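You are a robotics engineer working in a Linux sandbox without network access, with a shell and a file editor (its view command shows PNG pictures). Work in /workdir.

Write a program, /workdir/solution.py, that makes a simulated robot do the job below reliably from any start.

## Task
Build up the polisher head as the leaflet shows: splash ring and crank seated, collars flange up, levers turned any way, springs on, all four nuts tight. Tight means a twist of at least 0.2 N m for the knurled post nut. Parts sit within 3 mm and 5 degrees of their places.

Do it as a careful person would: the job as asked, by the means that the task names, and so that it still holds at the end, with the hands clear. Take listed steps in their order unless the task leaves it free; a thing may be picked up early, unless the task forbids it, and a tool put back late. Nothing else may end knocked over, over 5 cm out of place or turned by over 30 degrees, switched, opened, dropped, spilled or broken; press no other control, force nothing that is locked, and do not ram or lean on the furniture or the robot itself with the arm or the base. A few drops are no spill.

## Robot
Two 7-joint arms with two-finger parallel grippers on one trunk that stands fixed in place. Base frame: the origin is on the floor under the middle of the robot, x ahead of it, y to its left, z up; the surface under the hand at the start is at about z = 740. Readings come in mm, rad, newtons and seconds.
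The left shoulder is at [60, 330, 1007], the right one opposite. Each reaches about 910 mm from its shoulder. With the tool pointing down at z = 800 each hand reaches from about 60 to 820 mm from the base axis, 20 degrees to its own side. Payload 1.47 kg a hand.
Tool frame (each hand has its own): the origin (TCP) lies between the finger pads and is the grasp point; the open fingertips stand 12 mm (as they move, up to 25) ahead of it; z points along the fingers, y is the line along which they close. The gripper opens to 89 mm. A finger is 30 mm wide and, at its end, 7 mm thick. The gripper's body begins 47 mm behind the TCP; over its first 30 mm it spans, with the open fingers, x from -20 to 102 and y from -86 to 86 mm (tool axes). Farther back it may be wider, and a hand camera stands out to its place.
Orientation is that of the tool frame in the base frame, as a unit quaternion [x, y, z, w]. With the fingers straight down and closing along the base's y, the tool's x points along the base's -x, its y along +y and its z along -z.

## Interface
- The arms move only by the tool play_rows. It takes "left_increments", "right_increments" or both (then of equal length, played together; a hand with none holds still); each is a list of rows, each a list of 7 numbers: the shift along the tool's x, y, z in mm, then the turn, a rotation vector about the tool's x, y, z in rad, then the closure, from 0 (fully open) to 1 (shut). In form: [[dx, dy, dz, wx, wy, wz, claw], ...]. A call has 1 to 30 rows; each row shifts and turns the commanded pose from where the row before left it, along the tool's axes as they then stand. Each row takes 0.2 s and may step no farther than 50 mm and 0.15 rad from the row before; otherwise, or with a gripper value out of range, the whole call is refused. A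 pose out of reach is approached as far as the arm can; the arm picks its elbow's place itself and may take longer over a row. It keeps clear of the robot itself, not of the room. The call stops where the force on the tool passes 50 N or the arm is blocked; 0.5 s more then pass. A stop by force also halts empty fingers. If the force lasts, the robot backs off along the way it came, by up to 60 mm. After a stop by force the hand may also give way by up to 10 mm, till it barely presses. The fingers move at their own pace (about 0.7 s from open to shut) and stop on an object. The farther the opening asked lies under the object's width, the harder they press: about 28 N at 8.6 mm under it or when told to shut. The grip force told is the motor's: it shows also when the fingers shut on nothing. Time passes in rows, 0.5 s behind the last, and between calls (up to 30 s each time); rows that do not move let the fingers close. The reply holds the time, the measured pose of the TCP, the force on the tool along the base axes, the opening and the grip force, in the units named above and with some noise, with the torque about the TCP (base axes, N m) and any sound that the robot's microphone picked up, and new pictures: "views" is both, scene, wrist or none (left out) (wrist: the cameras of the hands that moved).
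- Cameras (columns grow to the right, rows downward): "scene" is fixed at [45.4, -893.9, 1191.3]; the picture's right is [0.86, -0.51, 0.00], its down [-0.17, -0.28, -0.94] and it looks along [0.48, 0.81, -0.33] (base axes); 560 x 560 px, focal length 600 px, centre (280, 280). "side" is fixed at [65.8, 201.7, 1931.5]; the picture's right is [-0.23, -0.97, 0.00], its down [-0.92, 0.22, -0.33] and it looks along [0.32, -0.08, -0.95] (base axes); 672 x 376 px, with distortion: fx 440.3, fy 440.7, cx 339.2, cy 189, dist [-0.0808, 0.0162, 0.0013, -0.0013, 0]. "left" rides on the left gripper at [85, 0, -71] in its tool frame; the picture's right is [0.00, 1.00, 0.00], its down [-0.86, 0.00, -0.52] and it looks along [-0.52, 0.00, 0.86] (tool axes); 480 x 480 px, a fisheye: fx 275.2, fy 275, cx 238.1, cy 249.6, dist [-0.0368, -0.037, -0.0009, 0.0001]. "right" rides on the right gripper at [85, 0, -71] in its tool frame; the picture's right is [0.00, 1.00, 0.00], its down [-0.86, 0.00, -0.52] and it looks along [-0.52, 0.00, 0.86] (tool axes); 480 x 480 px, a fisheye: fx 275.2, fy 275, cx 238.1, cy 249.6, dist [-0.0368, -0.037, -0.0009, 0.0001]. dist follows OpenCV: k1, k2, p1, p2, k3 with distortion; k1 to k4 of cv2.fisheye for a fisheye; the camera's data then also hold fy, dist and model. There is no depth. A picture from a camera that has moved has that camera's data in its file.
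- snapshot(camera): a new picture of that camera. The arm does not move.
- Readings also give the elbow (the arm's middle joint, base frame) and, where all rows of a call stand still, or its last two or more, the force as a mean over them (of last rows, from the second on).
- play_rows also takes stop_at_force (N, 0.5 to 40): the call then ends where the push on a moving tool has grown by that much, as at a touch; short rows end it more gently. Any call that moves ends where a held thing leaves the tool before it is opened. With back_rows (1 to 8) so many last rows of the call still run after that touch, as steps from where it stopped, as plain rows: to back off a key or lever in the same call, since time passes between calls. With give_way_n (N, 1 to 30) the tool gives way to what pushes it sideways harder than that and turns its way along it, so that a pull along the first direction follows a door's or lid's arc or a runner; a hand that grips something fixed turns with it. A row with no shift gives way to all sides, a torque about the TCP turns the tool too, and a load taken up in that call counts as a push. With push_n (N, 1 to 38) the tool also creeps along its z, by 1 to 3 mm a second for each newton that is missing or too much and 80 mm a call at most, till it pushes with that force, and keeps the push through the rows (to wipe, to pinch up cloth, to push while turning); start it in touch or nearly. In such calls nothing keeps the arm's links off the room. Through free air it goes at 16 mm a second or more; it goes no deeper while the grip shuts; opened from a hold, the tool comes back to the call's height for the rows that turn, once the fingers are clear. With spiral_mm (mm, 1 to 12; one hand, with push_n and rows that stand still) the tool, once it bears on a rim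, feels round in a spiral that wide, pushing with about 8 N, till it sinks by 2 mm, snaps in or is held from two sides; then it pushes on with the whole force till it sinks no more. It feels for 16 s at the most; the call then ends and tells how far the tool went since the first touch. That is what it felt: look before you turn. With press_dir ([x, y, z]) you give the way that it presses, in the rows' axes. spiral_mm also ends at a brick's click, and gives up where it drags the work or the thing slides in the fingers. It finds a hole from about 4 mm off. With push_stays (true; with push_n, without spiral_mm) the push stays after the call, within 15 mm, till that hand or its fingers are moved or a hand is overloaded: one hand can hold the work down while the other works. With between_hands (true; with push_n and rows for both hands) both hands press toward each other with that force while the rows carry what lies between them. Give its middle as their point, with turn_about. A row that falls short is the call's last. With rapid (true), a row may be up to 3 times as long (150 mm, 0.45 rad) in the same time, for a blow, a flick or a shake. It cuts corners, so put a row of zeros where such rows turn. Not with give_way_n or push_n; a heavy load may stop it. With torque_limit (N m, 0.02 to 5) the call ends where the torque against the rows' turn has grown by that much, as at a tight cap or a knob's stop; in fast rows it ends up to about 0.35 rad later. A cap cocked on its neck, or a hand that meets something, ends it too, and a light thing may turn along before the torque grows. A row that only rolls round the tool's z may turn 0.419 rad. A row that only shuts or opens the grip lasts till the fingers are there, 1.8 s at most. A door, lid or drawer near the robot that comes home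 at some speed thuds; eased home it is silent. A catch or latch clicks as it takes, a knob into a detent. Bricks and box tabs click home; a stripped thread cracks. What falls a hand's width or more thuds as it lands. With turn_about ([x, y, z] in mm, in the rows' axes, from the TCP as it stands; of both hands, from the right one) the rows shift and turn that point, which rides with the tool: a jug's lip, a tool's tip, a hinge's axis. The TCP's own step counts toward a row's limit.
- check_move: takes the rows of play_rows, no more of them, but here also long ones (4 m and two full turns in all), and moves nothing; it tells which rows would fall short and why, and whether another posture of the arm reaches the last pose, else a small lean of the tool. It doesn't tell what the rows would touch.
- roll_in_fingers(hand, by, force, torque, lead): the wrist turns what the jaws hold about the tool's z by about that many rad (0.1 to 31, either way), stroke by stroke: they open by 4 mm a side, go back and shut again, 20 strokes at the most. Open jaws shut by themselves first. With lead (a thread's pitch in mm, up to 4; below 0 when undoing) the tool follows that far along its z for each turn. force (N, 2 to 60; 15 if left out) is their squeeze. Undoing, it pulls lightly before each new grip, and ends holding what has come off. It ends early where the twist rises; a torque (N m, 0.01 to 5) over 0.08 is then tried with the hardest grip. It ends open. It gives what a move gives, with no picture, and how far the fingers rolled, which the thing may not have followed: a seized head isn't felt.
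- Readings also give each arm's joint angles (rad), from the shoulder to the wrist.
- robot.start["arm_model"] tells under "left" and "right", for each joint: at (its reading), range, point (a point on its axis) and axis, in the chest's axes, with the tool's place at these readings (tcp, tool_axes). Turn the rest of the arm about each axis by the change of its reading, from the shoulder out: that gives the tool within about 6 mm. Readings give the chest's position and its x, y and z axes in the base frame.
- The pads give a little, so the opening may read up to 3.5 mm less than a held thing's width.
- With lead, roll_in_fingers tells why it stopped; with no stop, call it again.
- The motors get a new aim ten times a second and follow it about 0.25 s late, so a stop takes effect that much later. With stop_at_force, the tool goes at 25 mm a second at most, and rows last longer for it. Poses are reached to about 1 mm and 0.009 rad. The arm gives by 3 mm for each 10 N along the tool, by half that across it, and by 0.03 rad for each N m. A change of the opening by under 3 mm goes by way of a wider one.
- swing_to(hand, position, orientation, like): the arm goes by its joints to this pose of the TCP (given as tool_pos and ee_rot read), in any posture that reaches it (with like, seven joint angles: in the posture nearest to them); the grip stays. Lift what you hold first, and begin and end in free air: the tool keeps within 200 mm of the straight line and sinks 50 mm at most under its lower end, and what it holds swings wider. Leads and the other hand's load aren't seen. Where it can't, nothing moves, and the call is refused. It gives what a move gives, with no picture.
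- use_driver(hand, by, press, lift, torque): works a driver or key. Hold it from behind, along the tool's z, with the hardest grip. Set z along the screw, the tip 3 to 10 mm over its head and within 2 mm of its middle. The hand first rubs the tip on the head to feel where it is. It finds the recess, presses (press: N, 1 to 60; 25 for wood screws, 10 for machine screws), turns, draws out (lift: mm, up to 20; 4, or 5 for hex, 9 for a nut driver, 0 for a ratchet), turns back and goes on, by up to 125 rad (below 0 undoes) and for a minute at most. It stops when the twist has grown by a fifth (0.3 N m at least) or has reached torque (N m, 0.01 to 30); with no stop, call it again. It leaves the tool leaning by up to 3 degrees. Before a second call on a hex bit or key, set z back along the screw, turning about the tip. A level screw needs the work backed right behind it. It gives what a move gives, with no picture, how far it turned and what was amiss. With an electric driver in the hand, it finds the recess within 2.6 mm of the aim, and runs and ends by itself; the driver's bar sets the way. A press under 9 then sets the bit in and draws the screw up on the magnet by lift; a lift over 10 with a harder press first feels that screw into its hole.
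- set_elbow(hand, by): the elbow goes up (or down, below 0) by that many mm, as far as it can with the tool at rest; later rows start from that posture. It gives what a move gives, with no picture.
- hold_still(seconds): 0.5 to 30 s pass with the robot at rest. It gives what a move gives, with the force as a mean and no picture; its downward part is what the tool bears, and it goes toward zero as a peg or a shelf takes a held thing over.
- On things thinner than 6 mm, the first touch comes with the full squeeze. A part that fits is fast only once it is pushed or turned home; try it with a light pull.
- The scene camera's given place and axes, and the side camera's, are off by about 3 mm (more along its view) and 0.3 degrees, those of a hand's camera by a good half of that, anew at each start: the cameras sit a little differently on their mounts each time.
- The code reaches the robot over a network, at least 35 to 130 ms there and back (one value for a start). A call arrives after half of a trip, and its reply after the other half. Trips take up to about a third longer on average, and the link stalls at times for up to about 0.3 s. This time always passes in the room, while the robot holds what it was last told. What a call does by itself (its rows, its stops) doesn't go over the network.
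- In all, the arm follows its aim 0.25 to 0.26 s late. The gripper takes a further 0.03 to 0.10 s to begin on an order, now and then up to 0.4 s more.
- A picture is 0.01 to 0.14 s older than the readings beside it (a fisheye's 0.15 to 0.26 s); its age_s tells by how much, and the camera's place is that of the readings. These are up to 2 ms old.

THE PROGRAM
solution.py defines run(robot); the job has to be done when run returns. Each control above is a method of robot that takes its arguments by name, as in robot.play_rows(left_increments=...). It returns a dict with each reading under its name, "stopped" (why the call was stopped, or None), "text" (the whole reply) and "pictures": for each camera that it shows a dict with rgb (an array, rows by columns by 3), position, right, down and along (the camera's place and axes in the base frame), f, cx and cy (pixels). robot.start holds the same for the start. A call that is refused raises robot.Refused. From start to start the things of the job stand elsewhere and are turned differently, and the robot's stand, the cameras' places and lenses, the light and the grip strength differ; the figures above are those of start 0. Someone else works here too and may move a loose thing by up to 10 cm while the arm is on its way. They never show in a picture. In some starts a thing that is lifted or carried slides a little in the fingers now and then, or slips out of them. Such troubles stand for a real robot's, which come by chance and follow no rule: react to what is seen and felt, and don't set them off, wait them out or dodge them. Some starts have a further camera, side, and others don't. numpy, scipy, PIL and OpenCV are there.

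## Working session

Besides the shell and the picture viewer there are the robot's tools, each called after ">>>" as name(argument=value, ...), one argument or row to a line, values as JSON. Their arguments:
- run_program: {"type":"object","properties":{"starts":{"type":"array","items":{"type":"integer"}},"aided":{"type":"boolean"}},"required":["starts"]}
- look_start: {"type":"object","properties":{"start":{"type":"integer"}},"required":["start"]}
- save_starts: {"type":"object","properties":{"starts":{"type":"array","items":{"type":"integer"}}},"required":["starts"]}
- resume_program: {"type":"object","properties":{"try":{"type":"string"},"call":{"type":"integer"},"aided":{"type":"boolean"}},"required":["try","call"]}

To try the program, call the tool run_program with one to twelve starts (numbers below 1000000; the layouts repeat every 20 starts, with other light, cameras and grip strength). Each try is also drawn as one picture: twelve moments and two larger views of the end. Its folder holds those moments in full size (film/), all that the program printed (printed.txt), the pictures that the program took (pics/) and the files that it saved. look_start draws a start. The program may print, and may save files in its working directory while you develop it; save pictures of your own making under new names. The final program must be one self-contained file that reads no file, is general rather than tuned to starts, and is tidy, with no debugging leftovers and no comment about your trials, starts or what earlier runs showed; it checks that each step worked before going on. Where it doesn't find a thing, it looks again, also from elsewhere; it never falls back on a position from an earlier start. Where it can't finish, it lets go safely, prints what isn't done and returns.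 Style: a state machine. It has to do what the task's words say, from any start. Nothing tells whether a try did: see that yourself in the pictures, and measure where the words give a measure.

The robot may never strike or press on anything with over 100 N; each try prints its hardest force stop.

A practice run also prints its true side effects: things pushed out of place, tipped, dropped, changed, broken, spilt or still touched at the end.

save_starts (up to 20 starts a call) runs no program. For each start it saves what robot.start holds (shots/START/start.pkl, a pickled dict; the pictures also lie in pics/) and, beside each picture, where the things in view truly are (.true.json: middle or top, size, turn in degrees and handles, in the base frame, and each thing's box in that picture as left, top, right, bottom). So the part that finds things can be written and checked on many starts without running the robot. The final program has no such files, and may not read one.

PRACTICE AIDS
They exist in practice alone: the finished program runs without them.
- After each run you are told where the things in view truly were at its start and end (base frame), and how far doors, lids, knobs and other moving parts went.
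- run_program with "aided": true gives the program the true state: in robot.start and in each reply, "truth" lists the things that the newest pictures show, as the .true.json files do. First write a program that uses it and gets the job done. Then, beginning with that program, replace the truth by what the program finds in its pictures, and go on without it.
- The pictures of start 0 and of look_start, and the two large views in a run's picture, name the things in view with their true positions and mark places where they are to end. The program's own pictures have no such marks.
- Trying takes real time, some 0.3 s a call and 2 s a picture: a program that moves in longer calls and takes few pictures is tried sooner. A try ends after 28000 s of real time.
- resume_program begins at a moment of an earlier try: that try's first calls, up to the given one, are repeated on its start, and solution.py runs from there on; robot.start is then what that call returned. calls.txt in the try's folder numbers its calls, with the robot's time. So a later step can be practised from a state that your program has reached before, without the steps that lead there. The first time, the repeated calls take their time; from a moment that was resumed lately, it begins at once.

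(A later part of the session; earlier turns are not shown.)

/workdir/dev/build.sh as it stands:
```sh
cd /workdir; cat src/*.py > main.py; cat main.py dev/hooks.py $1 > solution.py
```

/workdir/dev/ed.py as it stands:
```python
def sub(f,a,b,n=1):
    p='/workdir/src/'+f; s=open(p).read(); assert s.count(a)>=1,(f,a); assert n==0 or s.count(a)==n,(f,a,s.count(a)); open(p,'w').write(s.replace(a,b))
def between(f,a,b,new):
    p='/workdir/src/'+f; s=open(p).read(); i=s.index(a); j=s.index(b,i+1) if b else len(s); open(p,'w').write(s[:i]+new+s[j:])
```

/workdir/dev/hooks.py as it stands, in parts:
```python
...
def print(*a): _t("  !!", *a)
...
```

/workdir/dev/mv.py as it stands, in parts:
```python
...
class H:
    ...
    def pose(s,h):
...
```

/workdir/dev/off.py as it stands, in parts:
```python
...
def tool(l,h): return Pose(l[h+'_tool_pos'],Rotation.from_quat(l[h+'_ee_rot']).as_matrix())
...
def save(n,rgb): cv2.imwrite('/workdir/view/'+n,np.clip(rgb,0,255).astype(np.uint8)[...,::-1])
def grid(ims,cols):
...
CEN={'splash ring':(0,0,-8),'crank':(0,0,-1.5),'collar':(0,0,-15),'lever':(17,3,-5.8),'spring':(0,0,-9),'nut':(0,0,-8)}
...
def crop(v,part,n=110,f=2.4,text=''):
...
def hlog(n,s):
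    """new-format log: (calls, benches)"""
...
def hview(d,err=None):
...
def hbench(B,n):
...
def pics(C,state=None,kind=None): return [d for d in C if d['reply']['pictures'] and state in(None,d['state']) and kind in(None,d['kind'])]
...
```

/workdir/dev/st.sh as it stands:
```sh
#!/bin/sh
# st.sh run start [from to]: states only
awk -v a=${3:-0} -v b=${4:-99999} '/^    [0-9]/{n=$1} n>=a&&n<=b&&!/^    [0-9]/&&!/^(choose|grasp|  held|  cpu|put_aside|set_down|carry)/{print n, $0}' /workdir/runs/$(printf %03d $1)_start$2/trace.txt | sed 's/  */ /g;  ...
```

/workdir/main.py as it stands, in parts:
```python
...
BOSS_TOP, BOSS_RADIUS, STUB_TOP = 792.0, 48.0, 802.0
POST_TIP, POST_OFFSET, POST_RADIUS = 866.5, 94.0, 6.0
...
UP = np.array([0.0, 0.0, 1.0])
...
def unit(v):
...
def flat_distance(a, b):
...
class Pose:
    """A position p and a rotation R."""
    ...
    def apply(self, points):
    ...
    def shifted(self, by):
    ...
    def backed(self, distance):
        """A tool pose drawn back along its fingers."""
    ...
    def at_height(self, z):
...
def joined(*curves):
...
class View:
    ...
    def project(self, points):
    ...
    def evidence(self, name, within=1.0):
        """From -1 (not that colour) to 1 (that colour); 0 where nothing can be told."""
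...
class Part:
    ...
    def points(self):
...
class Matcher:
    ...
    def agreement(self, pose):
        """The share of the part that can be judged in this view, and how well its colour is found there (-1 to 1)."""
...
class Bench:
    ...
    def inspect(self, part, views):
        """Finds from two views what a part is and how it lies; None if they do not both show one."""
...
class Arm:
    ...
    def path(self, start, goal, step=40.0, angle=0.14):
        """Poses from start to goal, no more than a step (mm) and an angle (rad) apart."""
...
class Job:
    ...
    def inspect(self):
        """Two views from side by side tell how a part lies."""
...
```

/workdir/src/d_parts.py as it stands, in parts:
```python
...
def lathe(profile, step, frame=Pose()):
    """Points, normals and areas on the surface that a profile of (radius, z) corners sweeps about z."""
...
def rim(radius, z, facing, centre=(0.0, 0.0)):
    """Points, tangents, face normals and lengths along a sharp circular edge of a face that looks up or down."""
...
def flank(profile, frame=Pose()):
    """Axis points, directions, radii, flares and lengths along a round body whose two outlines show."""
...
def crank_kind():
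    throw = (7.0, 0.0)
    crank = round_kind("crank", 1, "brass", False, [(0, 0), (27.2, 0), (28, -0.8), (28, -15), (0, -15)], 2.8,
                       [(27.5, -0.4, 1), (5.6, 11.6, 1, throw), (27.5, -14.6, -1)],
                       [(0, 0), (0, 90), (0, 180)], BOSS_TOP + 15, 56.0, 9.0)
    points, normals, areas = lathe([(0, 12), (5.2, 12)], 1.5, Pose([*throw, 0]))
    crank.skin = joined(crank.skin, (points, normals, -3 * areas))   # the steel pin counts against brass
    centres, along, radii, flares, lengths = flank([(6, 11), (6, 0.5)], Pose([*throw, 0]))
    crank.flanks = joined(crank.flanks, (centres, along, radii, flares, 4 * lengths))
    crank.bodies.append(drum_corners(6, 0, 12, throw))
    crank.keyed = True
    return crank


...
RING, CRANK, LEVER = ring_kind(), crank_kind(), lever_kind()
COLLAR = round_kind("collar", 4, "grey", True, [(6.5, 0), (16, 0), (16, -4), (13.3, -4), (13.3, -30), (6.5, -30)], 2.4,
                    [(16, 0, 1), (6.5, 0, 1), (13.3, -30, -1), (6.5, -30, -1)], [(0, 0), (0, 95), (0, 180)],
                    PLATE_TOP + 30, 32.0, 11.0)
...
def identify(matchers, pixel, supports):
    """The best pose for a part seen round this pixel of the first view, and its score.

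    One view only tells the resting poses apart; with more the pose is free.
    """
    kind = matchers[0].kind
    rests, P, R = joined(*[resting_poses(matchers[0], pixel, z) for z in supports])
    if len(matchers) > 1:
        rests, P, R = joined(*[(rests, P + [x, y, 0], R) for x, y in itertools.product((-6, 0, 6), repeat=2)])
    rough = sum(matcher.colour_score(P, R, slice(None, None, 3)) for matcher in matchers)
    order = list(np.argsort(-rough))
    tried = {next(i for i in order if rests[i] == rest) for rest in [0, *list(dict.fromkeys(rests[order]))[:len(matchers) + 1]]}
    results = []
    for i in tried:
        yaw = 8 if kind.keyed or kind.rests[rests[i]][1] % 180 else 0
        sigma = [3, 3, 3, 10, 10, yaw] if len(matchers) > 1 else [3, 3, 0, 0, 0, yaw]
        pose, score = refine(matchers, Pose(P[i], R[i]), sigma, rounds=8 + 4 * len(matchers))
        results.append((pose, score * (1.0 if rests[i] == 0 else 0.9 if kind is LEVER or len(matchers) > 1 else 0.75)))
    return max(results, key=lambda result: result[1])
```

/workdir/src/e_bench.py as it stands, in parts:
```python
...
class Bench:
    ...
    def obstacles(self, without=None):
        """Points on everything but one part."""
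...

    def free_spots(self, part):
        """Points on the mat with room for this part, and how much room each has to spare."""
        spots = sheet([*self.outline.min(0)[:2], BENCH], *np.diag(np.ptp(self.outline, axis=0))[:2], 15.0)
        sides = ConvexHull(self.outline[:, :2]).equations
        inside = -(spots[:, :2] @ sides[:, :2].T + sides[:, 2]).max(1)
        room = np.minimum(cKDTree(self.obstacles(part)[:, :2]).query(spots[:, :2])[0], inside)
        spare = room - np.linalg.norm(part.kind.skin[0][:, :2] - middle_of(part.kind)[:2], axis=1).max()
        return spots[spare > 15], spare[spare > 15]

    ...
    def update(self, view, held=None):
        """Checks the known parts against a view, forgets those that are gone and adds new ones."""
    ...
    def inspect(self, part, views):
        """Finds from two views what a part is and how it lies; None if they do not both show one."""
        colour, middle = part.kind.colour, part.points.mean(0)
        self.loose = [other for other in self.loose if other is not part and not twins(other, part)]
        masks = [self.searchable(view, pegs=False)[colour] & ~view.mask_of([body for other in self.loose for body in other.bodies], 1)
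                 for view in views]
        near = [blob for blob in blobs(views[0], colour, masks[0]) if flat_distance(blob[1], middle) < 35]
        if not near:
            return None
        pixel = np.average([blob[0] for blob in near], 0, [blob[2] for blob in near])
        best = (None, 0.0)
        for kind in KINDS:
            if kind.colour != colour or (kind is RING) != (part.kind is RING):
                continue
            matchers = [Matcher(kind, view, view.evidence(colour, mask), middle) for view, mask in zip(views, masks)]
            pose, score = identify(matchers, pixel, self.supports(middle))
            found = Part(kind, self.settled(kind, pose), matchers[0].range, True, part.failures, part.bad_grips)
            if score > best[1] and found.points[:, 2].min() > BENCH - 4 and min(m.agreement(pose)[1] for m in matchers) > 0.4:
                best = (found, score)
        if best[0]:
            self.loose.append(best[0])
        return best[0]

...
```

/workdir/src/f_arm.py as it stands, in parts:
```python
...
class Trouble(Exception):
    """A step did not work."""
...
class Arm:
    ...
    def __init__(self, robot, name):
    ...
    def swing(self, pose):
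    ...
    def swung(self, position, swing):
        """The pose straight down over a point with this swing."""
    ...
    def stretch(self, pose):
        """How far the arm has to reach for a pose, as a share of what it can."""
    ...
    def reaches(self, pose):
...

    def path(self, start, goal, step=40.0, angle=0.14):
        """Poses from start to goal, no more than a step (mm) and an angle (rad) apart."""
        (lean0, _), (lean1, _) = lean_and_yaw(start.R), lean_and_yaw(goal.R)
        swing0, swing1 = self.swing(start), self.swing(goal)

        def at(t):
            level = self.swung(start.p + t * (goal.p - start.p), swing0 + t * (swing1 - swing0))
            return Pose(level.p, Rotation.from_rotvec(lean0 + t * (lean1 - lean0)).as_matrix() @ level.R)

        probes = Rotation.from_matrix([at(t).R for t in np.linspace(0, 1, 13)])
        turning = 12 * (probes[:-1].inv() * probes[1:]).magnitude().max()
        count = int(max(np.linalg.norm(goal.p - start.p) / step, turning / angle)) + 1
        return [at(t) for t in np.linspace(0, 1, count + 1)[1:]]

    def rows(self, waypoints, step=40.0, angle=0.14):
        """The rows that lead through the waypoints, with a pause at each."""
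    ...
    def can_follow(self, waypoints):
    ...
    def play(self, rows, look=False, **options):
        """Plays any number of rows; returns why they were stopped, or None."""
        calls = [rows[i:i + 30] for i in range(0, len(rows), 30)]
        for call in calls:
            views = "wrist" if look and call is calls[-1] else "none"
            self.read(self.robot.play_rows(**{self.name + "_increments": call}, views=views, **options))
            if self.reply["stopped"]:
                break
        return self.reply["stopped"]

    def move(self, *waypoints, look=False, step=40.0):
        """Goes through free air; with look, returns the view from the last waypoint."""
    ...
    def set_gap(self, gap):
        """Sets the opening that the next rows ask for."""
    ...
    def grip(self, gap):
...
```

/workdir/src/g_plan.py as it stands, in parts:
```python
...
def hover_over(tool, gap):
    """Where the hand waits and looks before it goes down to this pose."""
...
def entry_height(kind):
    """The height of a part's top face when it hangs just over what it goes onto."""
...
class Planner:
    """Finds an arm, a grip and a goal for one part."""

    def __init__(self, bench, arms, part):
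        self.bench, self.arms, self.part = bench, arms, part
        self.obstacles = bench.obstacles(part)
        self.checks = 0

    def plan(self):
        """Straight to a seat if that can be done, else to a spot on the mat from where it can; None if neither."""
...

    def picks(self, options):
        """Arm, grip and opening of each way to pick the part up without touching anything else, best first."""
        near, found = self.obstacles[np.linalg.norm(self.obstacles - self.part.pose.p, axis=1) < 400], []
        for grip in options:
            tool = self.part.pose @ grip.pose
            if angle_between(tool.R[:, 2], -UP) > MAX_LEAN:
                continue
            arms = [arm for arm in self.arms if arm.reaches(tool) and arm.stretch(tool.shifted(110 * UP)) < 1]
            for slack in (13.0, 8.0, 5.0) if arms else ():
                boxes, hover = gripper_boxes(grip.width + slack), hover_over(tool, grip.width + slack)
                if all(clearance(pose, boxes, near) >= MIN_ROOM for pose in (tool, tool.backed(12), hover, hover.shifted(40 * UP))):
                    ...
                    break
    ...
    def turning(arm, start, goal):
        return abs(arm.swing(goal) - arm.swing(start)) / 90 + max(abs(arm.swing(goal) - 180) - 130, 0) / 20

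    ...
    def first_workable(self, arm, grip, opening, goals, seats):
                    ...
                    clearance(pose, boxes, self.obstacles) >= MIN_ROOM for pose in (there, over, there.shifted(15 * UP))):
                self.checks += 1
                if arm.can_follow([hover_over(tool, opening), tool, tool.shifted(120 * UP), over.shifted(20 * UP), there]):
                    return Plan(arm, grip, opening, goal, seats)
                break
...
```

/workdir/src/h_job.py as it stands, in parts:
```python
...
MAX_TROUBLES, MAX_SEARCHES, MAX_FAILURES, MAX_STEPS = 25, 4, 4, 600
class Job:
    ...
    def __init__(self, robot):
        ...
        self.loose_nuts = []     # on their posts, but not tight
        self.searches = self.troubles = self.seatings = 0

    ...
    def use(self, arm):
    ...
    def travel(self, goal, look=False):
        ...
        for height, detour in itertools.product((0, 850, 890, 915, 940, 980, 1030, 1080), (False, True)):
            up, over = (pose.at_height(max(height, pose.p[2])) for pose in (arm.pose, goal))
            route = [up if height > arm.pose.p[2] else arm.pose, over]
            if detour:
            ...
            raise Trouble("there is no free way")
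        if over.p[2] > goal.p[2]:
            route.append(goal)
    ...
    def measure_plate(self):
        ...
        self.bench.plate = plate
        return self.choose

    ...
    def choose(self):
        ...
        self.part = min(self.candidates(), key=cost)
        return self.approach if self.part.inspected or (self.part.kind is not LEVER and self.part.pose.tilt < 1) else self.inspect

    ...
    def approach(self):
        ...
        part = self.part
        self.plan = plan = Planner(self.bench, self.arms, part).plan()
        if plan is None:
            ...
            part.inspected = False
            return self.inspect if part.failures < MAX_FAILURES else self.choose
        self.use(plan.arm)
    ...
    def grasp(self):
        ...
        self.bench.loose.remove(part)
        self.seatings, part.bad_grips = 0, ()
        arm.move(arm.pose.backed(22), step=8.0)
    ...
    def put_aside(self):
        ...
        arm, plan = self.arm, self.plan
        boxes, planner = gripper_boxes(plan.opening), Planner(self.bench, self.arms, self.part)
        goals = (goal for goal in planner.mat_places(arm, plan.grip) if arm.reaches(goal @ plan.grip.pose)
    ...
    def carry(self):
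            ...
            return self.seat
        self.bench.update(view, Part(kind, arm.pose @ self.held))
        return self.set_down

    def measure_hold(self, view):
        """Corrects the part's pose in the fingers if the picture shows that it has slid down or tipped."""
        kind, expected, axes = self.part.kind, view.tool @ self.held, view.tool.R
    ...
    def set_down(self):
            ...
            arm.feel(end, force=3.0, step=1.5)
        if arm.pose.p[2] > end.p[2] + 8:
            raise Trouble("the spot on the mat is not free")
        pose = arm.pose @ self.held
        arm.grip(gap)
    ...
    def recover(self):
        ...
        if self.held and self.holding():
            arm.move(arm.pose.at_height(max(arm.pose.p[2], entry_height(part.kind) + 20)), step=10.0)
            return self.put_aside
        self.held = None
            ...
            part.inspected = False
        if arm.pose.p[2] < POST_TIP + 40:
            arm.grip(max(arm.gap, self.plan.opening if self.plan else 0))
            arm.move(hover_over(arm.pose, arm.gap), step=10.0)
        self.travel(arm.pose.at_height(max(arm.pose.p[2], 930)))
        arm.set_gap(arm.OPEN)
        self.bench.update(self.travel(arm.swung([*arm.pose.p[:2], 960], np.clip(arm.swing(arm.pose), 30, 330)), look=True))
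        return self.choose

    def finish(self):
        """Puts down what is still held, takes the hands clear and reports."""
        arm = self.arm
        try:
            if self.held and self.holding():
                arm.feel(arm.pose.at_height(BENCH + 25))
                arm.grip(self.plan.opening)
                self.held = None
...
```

```bash
cd /workdir/dev; cat > t20.py <<'E'
from off import *
import time
CASES=[(16,1,155),(16,1,172),(16,1,199),(16,4,257),(16,4,281),(16,4,306),(16,1,85),(16,4,84),(16,1,120),(16,4,221),(16,1,42)]
ims=[]
for n,s,k in CASES:
    C,B=hlog(n,s);P=[d for d in pics(C) if d['n']>=k][:2];vs=[hview(d) for d in P];b=hbench(B,k)
    d=P[0];p=min([q for q in b.loose if q.kind.name==d['kind']],key=lambda q:np.linalg.norm(q.pose.p-d['part'][0]))
    T=[t for t in d['reply'].get('truth',[]) if d['kind'] in t['name']];t=min(T,key=lambda t:np.linalg.norm(t['centre']-p.pose.p))
    t0=time.time();q=b.inspect(p,vs[::-1]);t0=time.time()-t0
    print(s,k,d['kind'],q and (q.kind.name,q.pose.apply(CEN[q.kind.name]),round(q.pose.tilt)),t['centre'],t['tilt'],'%.1fs'%t0)
    if len(ims)<16: ims+=[crop(v,q or p,80,3,str(k)) for v in vs]
save('a.png',grid(ims,4))
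E
python t20.py
```

```text
1 155 nut None [375.0, -411.0, 748.0] 0 1.6s
1 172 spring ('spring', array([ 354.27, -117.17,  749.  ]), 0) [379.0, -148.0, 750.0] 90 0.5s
1 199 crank ('crank', array([347.26, 151.66, 762.5 ]), 22) [352.0, 151.0, 752.0] 158 1.0s
4 257 nut ('nut', array([ 495.87, -449.25,  753.46]), 90) [372.0, -220.0, 748.0] 0 1.4s
4 281 spring ('spring', array([ 410.25, -474.76,  749.  ]), 0) [411.0, -477.0, 749.0] 180 0.5s
4 306 crank ('crank', array([479.4 , 162.08, 763.4 ]), 25) [475.0, 160.0, 752.0] 158 1.5s
1 85 collar ('collar', array([438.8 , 280.15, 757.11]), 95) [438.0, 279.0, 754.0] 84 2.1s
4 84 collar ('collar', array([515.93, 214.43, 757.11]), 95) [516.0, 215.0, 754.0] 84 2.2s
1 120 collar ('collar', array([445.24, 200.57, 755.  ]), 180) [445.0, 200.0, 755.0] 180 1.6s
4 221 collar ('collar', array([389.84, 151.31, 755.  ]), 180) [390.0, 151.0, 755.0] 180 1.7s
1 42 lever ('lever', array([ 478.04, -156.7 ,  748.93]), 176) [479.0, -156.0, 749.0] 176 2.2s
```

```bash
cd /workdir/dev; cat > /tmp/d.py <<'E'
import sys; sys.path.insert(0,'/workdir/dev')
from off import *
ims=[]
for n,s,k in [(16,1,172),(16,1,155),(16,4,257)]:
    C,B=hlog(n,s);P=[d for d in pics(C) if d['n']>=k][:2];vs=[hview(d) for d in P];b=hbench(B,k)
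    d=P[0];p=min([q for q in b.loose if q.kind.name==d['kind']],key=lambda q:np.linalg.norm(q.pose.p-d['part'][0]))
    print([(q.pose.p.round()) for q in b.loose if q.kind is p.kind])
    for v in vs:
        c=np.round(v.project(p.points.mean(0))).astype(int);sl=np.s_[c[1]-40:c[1]+40,c[0]-40:c[0]+40]
        e=v.evidence(p.kind.colour)[sl]
        ims+=[cv2.resize(v.rgb[sl],None,fx=3,fy=3),cv2.resize(np.dstack([e*127+128]*3),None,fx=3,fy=3)]
save('a.png',grid(ims,4))
E
python /tmp/d.py
```

```text
[array([ 367., -220.,  758.]), array([679., -19., 750.]), array([ 369., -151.,  769.])]
[array([ 374., -410.,  756.]), array([ 658., -392.,  756.]), array([ 385., -300.,  769.])]
[array([ 365., -114.,  756.]), array([ 371., -220.,  756.]), array([ 452., -523.,  756.]), array([ 496., -458.,  769.])]
```

View /workdir/view/a.png

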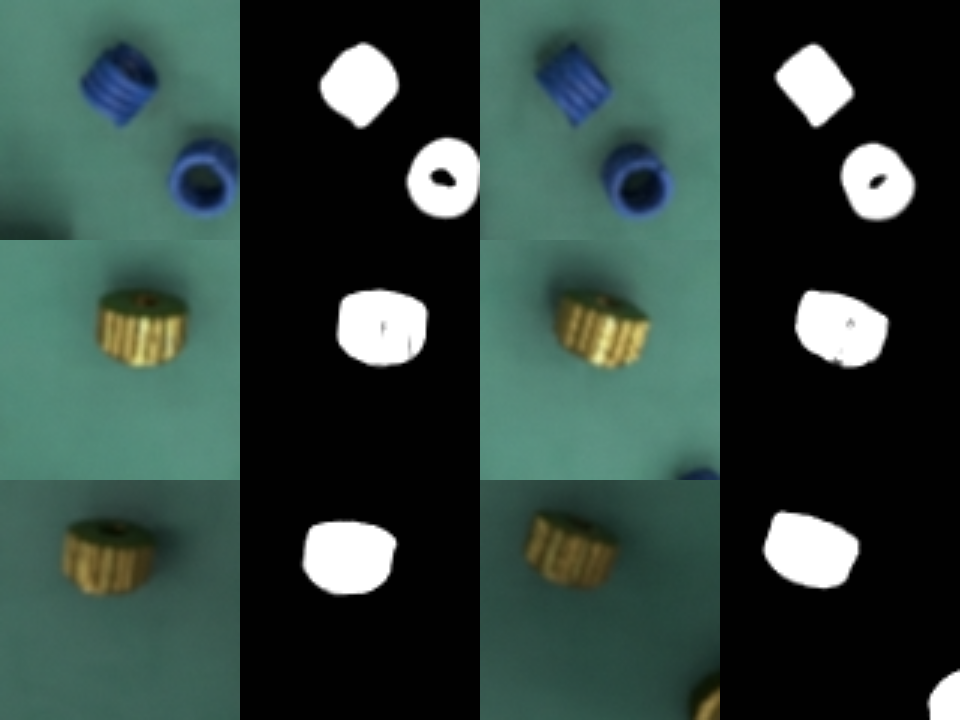

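```bash
cd /workdir/dev; cat > /tmp/d.py <<'E'
import sys; sys.path.insert(0,'/workdir/dev')
from off import *
import main
R0=main.refine
def rf(m,p,sg,**k):
    q,s=R0(m,p,sg,**k); print('  ',m[0].kind.name,p.p,round(p.tilt),'->',q.p,round(q.tilt),round(s),[np.round(x.agreement(q),2) for x in m],round(Part(m[0].kind,q).points[:,2].min(),1)); return q,s
main.refine=rf
for n,s,k in [(16,1,172),(16,1,155),(16,4,257)]:
    C,B=hlog(n,s);P=[d for d in pics(C) if d['n']>=k][:2];vs=[hview(d) for d in P];b=hbench(B,k)
    d=P[0];p=min([q for q in b.loose if q.kind.name==d['kind']],key=lambda q:np.linalg.norm(q.pose.p-d['part'][0]))
    print(k,p.points.mean(0));b.inspect(p,vs[::-1])
E
python /tmp/d.py
```

```text
172 [ 373.82 -143.48  768.6 ]
   spring [ 357.9  -124.02  758.  ] 0 -> [ 354.27 -117.17  758.13] 4 771 [array([1.  , 0.85]), array([1.  , 0.87])] 739.5
   spring [ 362.54 -131.68  750.15] 90 -> [ 359.62 -123.61  748.64] 90 648 [array([1.  , 0.69]), array([1. , 0.7])] 738.4
155 [ 390.2  -293.14  768.92]
   crank [ 391.84 -291.25  752.  ] 180 -> [ 398.46 -297.11  729.09] 103 7 [array([ 1.  , -0.25]), array([ 1.  , -0.03])] 702.3
   crank [ 390.37 -285.82  755.  ] 0 -> [ 388.92 -290.06  736.03] 85 13 [array([ 1.  , -0.32]), array([ 1.  , -0.26])] 707.0
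   crank [ 379.61 -302.98  767.96] 90 -> [ 374.95 -291.65  738.44] 110 -119 [array([ 1.  , -0.02]), array([ 1.  , -0.07])] 712.7
   nut [ 390.66 -288.92  753.46] 90 -> [ 389.79 -289.65  753.37] 87 989 [array([1.  , 0.75]), array([1.  , 0.74])] 739.1
   nut [ 384.32 -292.05  756.  ] 0 -> [ 384.5  -296.    759.51] 10 900 [array([1.  , 0.38]), array([1. , 0.5])] 741.5
257 [ 487.95 -457.62  768.73]
   crank [ 490.77 -454.17  752.  ] 180 -> [ 496.16 -440.76  731.15] 105 83 [array([ 1.  , -0.03]), array([ 1.  , -0.02])] 704.6
   crank [ 487.39 -457.98  755.  ] 0 -> [ 487.   -447.47  732.53] 83 45 [array([ 1.  , -0.22]), array([ 1. , -0.3])] 703.2
   crank [ 498.03 -456.58  767.96] 90 -> [ 499.56 -464.86  748.5 ] 107 478 [array([ 1.  , -0.06]), array([ 1.  , -0.13])] 722.2
   nut [ 502.8  -452.22  753.46] 90 -> [ 503.87 -449.52  751.83] 92 1082 [array([1.  , 0.78]), array([1. , 0.7])] 738.4
   nut [ 493.35 -451.83  756.  ] 0 -> [ 495.3  -448.87  757.75] 6 788 [array([1.  , 0.44]), array([1.  , 0.52])] 740.6
```

```bash
cd /workdir/dev; cat > /tmp/e3.py <<'E'
import sys; sys.path.insert(0,'/workdir/dev')
from ed import *
sub('d_parts.py','[(0, 0), (0, 95), (0, 180)]','[(0, 0), (0, 84), (0, 180)]')
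sub('d_parts.py','[(0, 0), (0, 90), (0, 180)], BOSS_TOP','[(0, 0), (0, 90), (0, 202.5)], BOSS_TOP')
between('d_parts.py','    points, normals, areas = lathe([(0, 12), (5.2, 12)]','    centres, along, radii, flares, lengths = flank([(6, 11)','''    pin_top, socket = lathe([(0, 12), (5.2, 12)], 1.5, Pose([*throw, 0])), lathe([(7, -15), (0, -15)], 1.5)
    points, normals, areas = joined(pin_top, socket)
    crank.skin = joined(crank.skin, (points, normals, -3 * areas))   # the steel pin and the dark socket count against brass
''')
sub('d_parts.py','''        sigma = [3, 3, 3, 10, 10, yaw] if len(matchers) > 1 else [3, 3, 0, 0, 0, yaw]
''','''        sigma = [3, 3, 0, 0, 0, yaw] if len(matchers) == 1 else [3, 3, 3, 10, 10, yaw] if kind is LEVER else [3, 3, 0.5, 0, 0, yaw]
''')
sub('d_parts.py','''(1.0 if rests[i] == 0 else 0.9 if kind is LEVER or len(matchers) > 1 else 0.75)''','''(1.0 if rests[i] == 0 else 0.9 if kind is LEVER or len(matchers) == 1 else 0.95)''')
sub('d_parts.py','with more the pose is free.','with more a lever may also lean on something.')
sub('e_bench.py','''        pixel = np.average([blob[0] for blob in near], 0, [blob[2] for blob in near])''','''        pixel = np.average([blob[0] for blob in near], 0, [area * np.exp(-(flat_distance(point, middle) / 22) ** 2) for _, point, area in near])''')
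sub('h_job.py','''self.approach if self.part.inspected or (self.part.kind is not LEVER and self.part.pose.tilt < 1) else self.inspect''','''self.approach if self.part.inspected or self.part.kind is RING else self.inspect''')
sub('h_job.py','''            return self.inspect if part.failures < MAX_FAILURES else self.choose''','''            return self.choose''')
# reach
sub('f_arm.py','''    def path(self, start, goal''','''    def within_reach(self, pose):
        """The pose, drawn toward the shoulder if need be."""
        inward = unit((self.shoulder - pose.p) * [1, 1, 0])
        return next((drawn for drawn in (pose.shifted(by * inward) for by in range(0, 200, 4)) if self.stretch(drawn) < 1), pose)

    def path(self, start, goal''')
sub('f_arm.py','''            if self.reply["stopped"]:
                break
        return self.reply["stopped"]''','''            stopped = self.reply["stopped"] or next((line for line in self.reply["text"].splitlines() if "out of reach" in line), None)
            if stopped:
                return stopped
        return None''')
sub('h_job.py','''            up, over = (pose.at_height(max(height, pose.p[2])) for pose in (arm.pose, goal))
            route = [up if height > arm.pose.p[2] else arm.pose, over]''','''            route = [arm.within_reach(pose.at_height(height)) if height > pose.p[2] else pose for pose in (arm.pose, goal)]
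            up, over = route''')
sub('h_job.py','''        if over.p[2] > goal.p[2]:''','''        if over is not goal:''')
sub('g_plan.py','''if arm.reaches(tool) and arm.stretch(tool.shifted(110 * UP)) < 1]''','''if arm.reaches(tool) and arm.stretch(tool.backed(30).at_height(POST_TIP + 50)) < 1]''')
sub('g_plan.py','''max(abs(arm.swing(goal) - 180) - 130, 0) / 20''','''max(abs(arm.swing(goal) - 180) - 130, 0) / 20 + 50 * max(arm.stretch(goal) - 0.9, 0)''')
between('h_job.py','''        if arm.pose.p[2] < POST_TIP + 40:
            arm.grip(max(arm.gap''','    def finish(','''        if arm.pose.p[2] < POST_TIP + 40:
            arm.grip(max(arm.gap, self.plan.opening if self.plan else 0))
            arm.play(arm.rows([hover_over(arm.pose, arm.gap)], 10.0))
        self.lift(930)
        arm.set_gap(arm.OPEN)
        lookout = arm.within_reach(arm.swung([*arm.pose.p[:2], 960], np.clip(arm.swing(arm.pose), 30, 330)))
        self.bench.update(arm.move(lookout, look=True))
        return self.choose

    def lift(self, height):
        """Takes the hand straight up, as far as the arm can."""
        arm = self.arm
        arm.play(arm.rows([arm.within_reach(arm.pose.at_height(max(arm.pose.p[2], height)))], 12.0))

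''')
sub('h_job.py','''            arm.move(arm.pose.at_height(max(arm.pose.p[2], entry_height(part.kind) + 20)), step=10.0)
''','''            self.lift(entry_height(part.kind) + 20)
''')
# set_down
sub('h_job.py','''        if arm.pose.p[2] > end.p[2] + 8:
            raise Trouble("the spot on the mat is not free")
''','''        if arm.pose.p[2] > end.p[2] + 8 + 10 * self.put_offs:
            self.put_offs += 1
            raise Trouble("the spot on the mat is not free")
''')
sub('h_job.py','self.searches = self.troubles = self.seatings = 0','self.searches = self.troubles = 0\n        self.seatings = self.put_offs = 0      # failed tries to seat the held part and to set it down')
sub('h_job.py','self.seatings, part.bad_grips = 0, ()','self.seatings, self.put_offs, part.bad_grips = 0, 0, ()')
sub('h_job.py','''        self.bench.update(view, Part(kind, arm.pose @ self.held))
        return self.set_down''','''        self.bench.update(view, Part(kind, arm.pose @ self.held))
        if not self.put_offs and self.bench.room_for(Part(kind, plan.goal)) < 5:
            self.put_offs += 1
            return self.put_aside
        return self.set_down''')
sub('e_bench.py','''    def free_spots(self''','''    def room_for(self, part):
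        """How far a part, seen from above, is from everything else."""
        return float(cKDTree(self.obstacles(part)[:, :2]).query(part.points[:, :2])[0].min())

    def free_spots(self''')
# planner asks the job to ready the arm before a check
sub('g_plan.py','''    def __init__(self, bench, arms, part):
        self.bench, self.arms, self.part = bench, arms, part''','''    def __init__(self, bench, arms, part, use):
        """use(arm) gets the other arm out of that arm's way."""
        self.bench, self.arms, self.part, self.use = bench, arms, part, use''')
sub('g_plan.py','''                self.checks += 1
                if arm.can_follow([hover''','''                if self.check(arm, [hover''')
sub('g_plan.py','''            self.checks += 1
            if arm.can_follow([hover_over(tool, opening), tool, tool.shifted(120 * UP), goal @ grip.pose]) and other.can_follow(
                    [(goal @ take.pose).backed(80), goal @ take.pose]):''','''            if self.check(other, [(goal @ take.pose).backed(80), goal @ take.pose]) and self.check(
                    arm, [hover_over(tool, opening), tool, tool.shifted(120 * UP), goal @ grip.pose]):''')
sub('g_plan.py','''    def picks(self''','''    def check(self, arm, waypoints):
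        self.checks += 1
        self.use(arm)
        return arm.can_follow(waypoints)

    def picks(self''')
sub('h_job.py','Planner(self.bench, self.arms, self.part)','Planner(self.bench, self.arms, self.part, self.use)')
sub('h_job.py','Planner(self.bench, self.arms, part)','Planner(self.bench, self.arms, part, self.use)')
E
python /tmp/e3.py; sh build.sh dev/x2.py; python t20.py
```

```text
1 155 nut ('nut', array([ 384.88, -296.54,  753.46]), 90) [375.0, -411.0, 748.0] 0 0.7s
1 172 spring ('spring', array([ 377.76, -148.35,  750.15]), 90) [379.0, -148.0, 750.0] 90 0.4s
1 199 crank ('crank', array([350.79, 152.4 , 753.5 ]), 0) [352.0, 151.0, 752.0] 158 1.1s
4 257 nut ('nut', array([ 496.13, -449.29,  753.46]), 90) [372.0, -220.0, 748.0] 0 1.2s
4 281 spring ('spring', array([ 410.35, -474.72,  749.  ]), 0) [411.0, -477.0, 749.0] 180 0.3s
4 306 crank ('crank', array([475.97, 161.65, 753.5 ]), 0) [475.0, 160.0, 752.0] 158 0.9s
1 85 collar ('collar', array([438.78, 280.24, 754.62]), 84) [438.0, 279.0, 754.0] 84 1.3s
4 84 collar ('collar', array([516.01, 214.42, 754.62]), 84) [516.0, 215.0, 754.0] 84 1.3s
1 120 collar ('collar', array([445.64, 201.13, 755.  ]), 180) [445.0, 200.0, 755.0] 180 1.1s
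4 221 collar ('collar', array([389.81, 150.51, 755.  ]), 180) [390.0, 151.0, 755.0] 180 1.1s
1 42 lever ('lever', array([ 478.04, -156.7 ,  748.93]), 176) [479.0, -156.0, 749.0] 176 1.4s
```

```bash
cd /workdir/dev; sed -i 's/\[(16,1,172),(16,1,155),(16,4,257)\]/[(16,1,199),(16,4,306)]/' /tmp/d.py; python /tmp/d.py | grep -v nut
```

```text
199 [358.   152.18 759.18]
   crank [369.26 153.67 767.96] 90 -> [366.75 155.31 766.43] 90 3051 [array([1.  , 0.82]), array([1.  , 0.86])] 738.5
   crank [346.26 153.24 755.  ] 0 -> [350.79 152.4  758.22] 0 3667 [array([1.  , 0.78]), array([1.  , 0.75])] 743.2
   crank [352.56 150.8  750.19] 157 -> [352.75 152.23 748.99] 157 3570 [array([1.  , 0.96]), array([1.  , 0.96])] 738.8
306 [464.14 150.07 759.18]
   crank [479.1  141.49 767.96] 90 -> [474.26 143.12 766.38] 90 2832 [array([1.  , 0.83]), array([1.  , 0.73])] 738.4
   crank [474.19 158.67 750.19] 157 -> [474.59 159.06 748.63] 157 3541 [array([1.  , 0.97]), array([1.  , 0.93])] 738.4
   crank [473.58 164.19 755.  ] 0 -> [475.97 161.65 757.58] 0 3748 [array([1.  , 0.92]), array([1.  , 0.72])] 742.6
```

```bash
cd /workdir/dev; cat > /tmp/e4.py <<'E'
import sys; sys.path.insert(0,'/workdir/dev')
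from ed import *
between('d_parts.py','    pin_top, socket = lathe','    centres, along, radii, flares, lengths = flank([(6, 11)','''    points, normals, areas = lathe([(0, 12), (5.2, 12)], 1.5, Pose([*throw, 0]))
    crank.skin = joined(crank.skin, (points, normals, -3 * areas))   # the steel pin counts against brass
    crank.rims = joined(crank.rims, rim(7, -15, -1))                 # the socket underneath
''')
sub('d_parts.py','''[3, 3, 0, 0, 0, yaw] if len(matchers) == 1 else [3, 3, 3, 10, 10, yaw] if kind is LEVER else [3, 3, 0.5, 0, 0, yaw]''','''[3, 3, 3, 10, 10, yaw] if kind is LEVER and len(matchers) > 1 else [3, 3, 0, 0, 0, yaw]''')
E
python /tmp/e4.py; sh build.sh dev/x2.py; python /tmp/d.py | grep -v nut;  python t20.py
```

```text
199 [358.02 152.19 758.61]
   crank [348.69 153.68 767.96] 90 -> [350.68 151.57 767.96] 90 2955 [array([1.  , 0.83]), array([1.  , 0.85])] 740.0
   crank [346.26 153.24 755.  ] 0 -> [349.01 152.83 755.  ] 0 3631 [array([1.  , 0.81]), array([1.  , 0.75])] 740.0
   crank [352.56 150.8  750.19] 157 -> [353.23 152.34 750.19] 157 4458 [array([1.  , 0.94]), array([1.  , 0.95])] 740.0
306 [464.13 150.06 758.61]
   crank [474.19 158.67 750.19] 157 -> [475.   158.21 750.19] 157 4425 [array([1.  , 0.95]), array([1.  , 0.91])] 740.0
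   crank [473.58 164.19 755.  ] 0 -> [476.25 162.73 755.  ] 0 3730 [array([1.  , 0.91]), array([1.  , 0.74])] 740.0
   crank [479.11 162.03 767.96] 90 -> [478.31 161.78 767.96] 90 2770 [array([1.  , 0.87]), array([1.  , 0.71])] 740.0
1 155 nut ('nut', array([ 384.87, -296.67,  753.46]), 90) [375.0, -411.0, 748.0] 0 0.6s
1 172 spring ('spring', array([ 377.76, -148.33,  750.15]), 90) [379.0, -148.0, 750.0] 90 0.2s
1 199 crank ('crank', array([352.67, 152.26, 751.58]), 158) [352.0, 151.0, 752.0] 158 0.6s
4 257 nut ('nut', array([ 496.46, -449.24,  753.46]), 90) [372.0, -220.0, 748.0] 0 0.6s
4 281 spring ('spring', array([ 410.48, -474.69,  749.  ]), 0) [411.0, -477.0, 749.0] 180 0.2s
4 306 crank ('crank', array([475.43, 158.6 , 751.58]), 157) [475.0, 160.0, 752.0] 158 0.6s
1 85 collar ('collar', array([438.77, 280.17, 754.62]), 84) [438.0, 279.0, 754.0] 84 1.5s
4 84 collar ('collar', array([516.33, 214.33, 754.62]), 84) [516.0, 215.0, 754.0] 84 1.9s
1 120 collar ('collar', array([445.57, 201.07, 755.  ]), 180) [445.0, 200.0, 755.0] 180 1.3s
4 221 collar ('collar', array([389.81, 150.53, 755.  ]), 180) [390.0, 151.0, 755.0] 180 1.5s
1 42 lever ('lever', array([ 478.04, -156.7 ,  748.93]), 176) [479.0, -156.0, 749.0] 176 1.5s
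```

>>> run_program(
  starts=[9,14],
  aided=true,
)

```text
start 9: the program ran to its end; ended at 592 s after 281 calls; force stops 0; side effects: none; picture: runs/017_start9/film.png
truly, at the start (base frame, mm): splash ring middle [573.0, 252.0, 748.0], turned -80.0 degrees; orbit crank middle [417.0, 427.0, 753.0], turned -29.0 degrees; post collar middle [420.0, -202.0, 755.0], turned -47.0 degrees; loose clamp lever middle [466.0, -336.0, 751.0], turned 45.0 degrees; pressure spring middle [340.0, -288.0, 749.0], turned -98.0 degrees; post collar middle [290.0, -48.0, 755.0], turned -92.0 degrees; loose clamp lever middle [420.0, -471.0, 751.0], turned 122.0 degrees; pressure spring middle [696.0, -317.0, 749.0], turned -35.0 degrees; post collar middle [333.0, 407.0, 755.0], turned 60.0 degrees; loose clamp lever middle [737.0, -442.0, 751.0], turned -115.0 degrees; pressure spring middle [304.0, -430.0, 749.0], turned -41.0 degrees; post collar middle [368.0, 188.0, 755.0], turned -128.0 degrees; loose clamp lever middle [652.0, -437.0, 751.0], turned 85.0 degrees; pressure spring middle [359.0, -213.0, 749.0], turned 100.0 degrees; knurled post nut middle [666.0, -152.0, 748.0], turned -154.0 degrees; knurled post nut middle [417.0, -570.0, 748.0], turned 27.0 degrees
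truly, at the end (base frame, mm): splash ring middle [573.0, 252.0, 748.0], turned -80.0 degrees; orbit crank middle [309.0, 197.0, 753.0], turned -12.0 degrees; post collar middle [429.0, -212.0, 755.0], turned -73.0 degrees; loose clamp lever middle [327.0, 270.0, 751.0], turned -180.0 degrees; pressure spring middle [340.0, -288.0, 749.0], turned -98.0 degrees; post collar middle [290.0, -48.0, 755.0], turned -92.0 degrees; loose clamp lever middle [420.0, -471.0, 751.0], turned 122.0 degrees; pressure spring middle [696.0, -317.0, 749.0], turned -35.0 degrees; post collar middle [333.0, 407.0, 755.0], turned 60.0 degrees; loose clamp lever middle [737.0, -442.0, 751.0], turned -115.0 degrees; pressure spring middle [330.0, -417.0, 749.0], turned -83.0 degrees; post collar middle [388.0, 182.0, 755.0], turned -50.0 degrees; loose clamp lever middle [652.0, -437.0, 751.0], turned 85.0 degrees; pressure spring middle [359.0, -213.0, 749.0], turned 100.0 degrees; knurled post nut middle [666.0, -152.0, 748.0], turned -154.0 degrees; knurled post nut middle [417.0, -570.0, 748.0], turned 27.0 degrees

start 14: the program ran to its end; ended at 625 s after 284 calls; force stops 0; side effects: none; picture: runs/017_start14/film.png
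truly, at the start (base frame, mm): splash ring middle [555.0, 313.0, 748.0], turned -96.0 degrees; orbit crank middle [669.0, 488.0, 753.0], turned -112.0 degrees; post collar middle [367.0, 229.0, 755.0], turned -13.0 degrees; loose clamp lever middle [656.0, -98.0, 751.0], turned -23.0 degrees; pressure spring middle [332.0, 32.0, 749.0], turned -68.0 degrees; post collar middle [393.0, 469.0, 755.0], turned 132.0 degrees; loose clamp lever middle [478.0, -116.0, 751.0], turned -173.0 degrees; pressure spring middle [367.0, -110.0, 749.0], turned 20.0 degrees; post collar middle [480.0, 496.0, 755.0], turned -145.0 degrees; loose clamp lever middle [699.0, -193.0, 751.0], turned 113.0 degrees; pressure spring middle [454.0, -345.0, 749.0], turned -115.0 degrees; post collar middle [552.0, 608.0, 755.0], turned -97.0 degrees; loose clamp lever middle [673.0, -355.0, 751.0], turned -149.0 degrees; pressure spring middle [416.0, -213.0, 749.0], turned -44.0 degrees; knurled post nut middle [347.0, -56.0, 748.0], turned -16.0 degrees; knurled post nut middle [351.0, 112.0, 748.0], turned 16.0 degrees
truly, at the end (base frame, mm): splash ring middle [555.0, 313.0, 748.0], turned -96.0 degrees; orbit crank middle [358.0, -257.0, 753.0], turned -92.0 degrees; post collar middle [367.0, 229.0, 755.0], turned -13.0 degrees; loose clamp lever middle [656.0, -98.0, 751.0], turned -23.0 degrees; pressure spring middle [348.0, 2.0, 749.0], turned 75.0 degrees; post collar middle [390.0, 503.0, 755.0], turned 134.0 degrees; loose clamp lever middle [460.0, -125.0, 751.0], turned 160.0 degrees; pressure spring middle [367.0, -110.0, 749.0], turned 20.0 degrees; post collar middle [414.0, 224.0, 755.0], turned -179.0 degrees; loose clamp lever middle [699.0, -193.0, 751.0], turned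 113.0 degrees; pressure spring middle [454.0, -345.0, 749.0], turned -115.0 degrees; post collar middle [552.0, 608.0, 755.0], turned -97.0 degrees; loose clamp lever middle [673.0, -355.0, 751.0], turned -149.0 degrees; pressure spring middle [416.0, -213.0, 749.0], turned -44.0 degrees; knurled post nut middle [347.0, -56.0, 748.0], turned -16.0 degrees; knurled post nut middle [355.0, 110.0, 748.0], turned -17.0 degrees
```

```bash
cd /workdir/dev; for s in 9 14; do sh st.sh 17 $s | grep -E '!!|check|plan .*tilt [1-8]' | cut -c1-150; done
```

```text
66 !! lever flip ends at tilt 12.999999998411552
96 !! collar side ends at tilt 0.00011459665254114654
98 check: right hand would fall short: row 2, 3, 4, 5, 6 (row 2: the arm would meet the other arm; short by 156.0 mm and 0.436 rad
98 check: right hand would fall short: row 2, 3, 4, 5, 6, 7 (row 2: the arm would meet the other arm; short by 156.0 mm and 0.436 
98 check: right hand would fall short: row 2, 3, 4, 5, 6 (row 2: the arm would meet the other arm; short by 156.0 mm and 0.436 rad
98 check: right hand would fall short: row 2, 3, 4, 5, 6 (row 2: the arm would meet the other arm; short by 156.0 mm and 0.436 rad
98 check: right hand would fall short: row 4, 5 (row 4: the arm would meet the other arm; short by 46.0 mm and 0.279 rad; no clear
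98 check: right hand would fall short: row 3, 4 (row 3: the arm would meet the other arm; short by 13.0 mm and 0.052 rad; no clear
98 check: right hand would fall short: row 4, 5 (row 4: the arm would meet the other arm; short by 105.0 mm and 0.733 rad; no clea
98 check: right hand would fall short: row 3, 4, 5 (row 3: the arm would meet the other arm; short by 7.0 mm and 0.035 rad; no cle
98 check: right hand would fall short: row 4, 5 (row 4: the arm would meet the other arm; short by 79.0 mm and 0.524 rad; no clear
98 check: right hand would fall short: row 4, 5 (row 4: the arm would meet the other arm; short by 18.0 mm and 0.105 rad; no clear
98 check: right hand would fall short: row 3, 4 (row 3: the arm would meet the other arm; short by 109.0 mm and 0.471 rad; no clea
98 check: right hand would fall short: row 3, 4 (row 3: the arm would meet the other arm; short by 11.0 mm and 0.035 rad; no clear
98 check: right hand would fall short: row 2, 3, 4, 5, 6 (row 2: the arm would meet the other arm; short by 157.0 mm and 0.524 rad
98 check: right hand would fall short: row 2, 3, 4, 5, 6 (row 2: the arm would meet the other arm; short by 157.0 mm and 0.524 rad
98 check: right hand would fall short: row 2, 3, 4, 5, 6 (row 2: the arm would meet the other arm; short by 157.0 mm and 0.524 rad
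98 check: right hand would fall short: row 2, 3, 4, 5, 6, 7 (row 2: the arm would meet the other arm; short by 157.0 mm and 0.524 
98 !! no way was found to pick up a collar
175 !! collar flip ends at tilt 0.00011459665254114654
177 check: right hand would fall short: row 1, 2, 3, 4 (row 1: joint 4 at its end (1 is at the shoulder); short by 59.0 mm and 0.3
177 check: right hand would fall short: row 1, 3 (row 1: joint 4 at its end (1 is at the shoulder); short by 26.0 mm and 0.192 rad
177 check: right hand would fall short: row 1, 2, 3, 4 (row 1: joint 4 at its end (1 is at the shoulder); short by 64.0 mm and 0.3
195 !! nut side ends at tilt 0.00011459665254114654
210 !! spring side ends at tilt 0.00011459665254114654
246 !! grasp: the fingers closed to 31.2 mm, not on a crank
280 !! crank flip ends at tilt 0.00011459347208369784
281 !! not done: 1 x splash ring to put on, 1 x crank to put on, 4 x collar to put on, 4 x lever to put on, 4 x spring to put on, 
16 check: left hand would fall short: row 3, 4, 5, 6, 7 (row 3: the arm would meet the other arm; short by 130.0 mm and 0.349 rad;
16 check: left hand would fall short: row 3, 4, 5, 6, 7 (row 3: the arm would meet the other arm; short by 130.0 mm and 0.349 rad;
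16 check: left hand would fall short: row 3, 4, 5, 6, 7 (row 3: the arm would meet the other arm; short by 130.0 mm and 0.349 rad;
16 check: left hand would fall short: row 3, 4, 5, 6, 7 (row 3: the arm would meet the other arm; short by 130.0 mm and 0.349 rad;
38 !! carry: the left hand did not get to its aim: left hand out of reach, approached as far as the arm can: row 16 (row 16: joint
41 !! carry: the left hand did not get to its aim: left hand out of reach, approached as far as the arm can: row 1 (row 1: joint 1
44 !! carry: the left hand did not get to its aim: left hand out of reach, approached as far as the arm can: row 1 (row 1: joint 1
47 !! carry: the left hand did not get to its aim: left hand out of reach, approached as far as the arm can: row 1 (row 1: joint 1
50 !! carry: the left hand did not get to its aim: left hand out of reach, approached as far as the arm can: row 1 (row 1: joint 1
53 !! carry: the left hand did not get to its aim: left hand out of reach, approached as far as the arm can: row 1 (row 1: joint 1
56 !! carry: the left hand did not get to its aim: left hand out of reach, approached as far as the arm can: row 1 (row 1: joint 1
59 !! carry: the left hand did not get to its aim: left hand out of reach, approached as far as the arm can: row 1 (row 1: joint 1
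62 !! carry: the left hand did not get to its aim: left hand out of reach, approached as far as the arm can: row 1 (row 1: joint 1
65 !! carry: the left hand did not get to its aim: left hand out of reach, approached as far as the arm can: row 1 (row 1: joint 1
68 !! carry: the left hand did not get to its aim: left hand out of reach, approached as far as the arm can: row 1 (row 1: joint 1
71 !! carry: the left hand did not get to its aim: left hand out of reach, approached as far as the arm can: row 1 (row 1: joint 1
104 !! lever flip ends at tilt 13.000000000400211
122 plan left MAT [388.9 508.7 772.7] tilt 12 open 45.0 square False
133 !! collar side ends at tilt 0.00011459665254114654
187 !! collar flip ends at tilt 0.00011459665254114654
204 plan left MAT [361.1 98 763 ] tilt 34 open 39.5 square False
215 !! nut side ends at tilt 0.00011459665254114654
230 !! spring side ends at tilt 0.00011459665254114654
283 !! crank flip ends at tilt 0.00011459665254114654
284 !! not done: 1 x splash ring to put on, 1 x crank to put on, 4 x collar to put on, 4 x lever to put on, 4 x spring to put on, 
```

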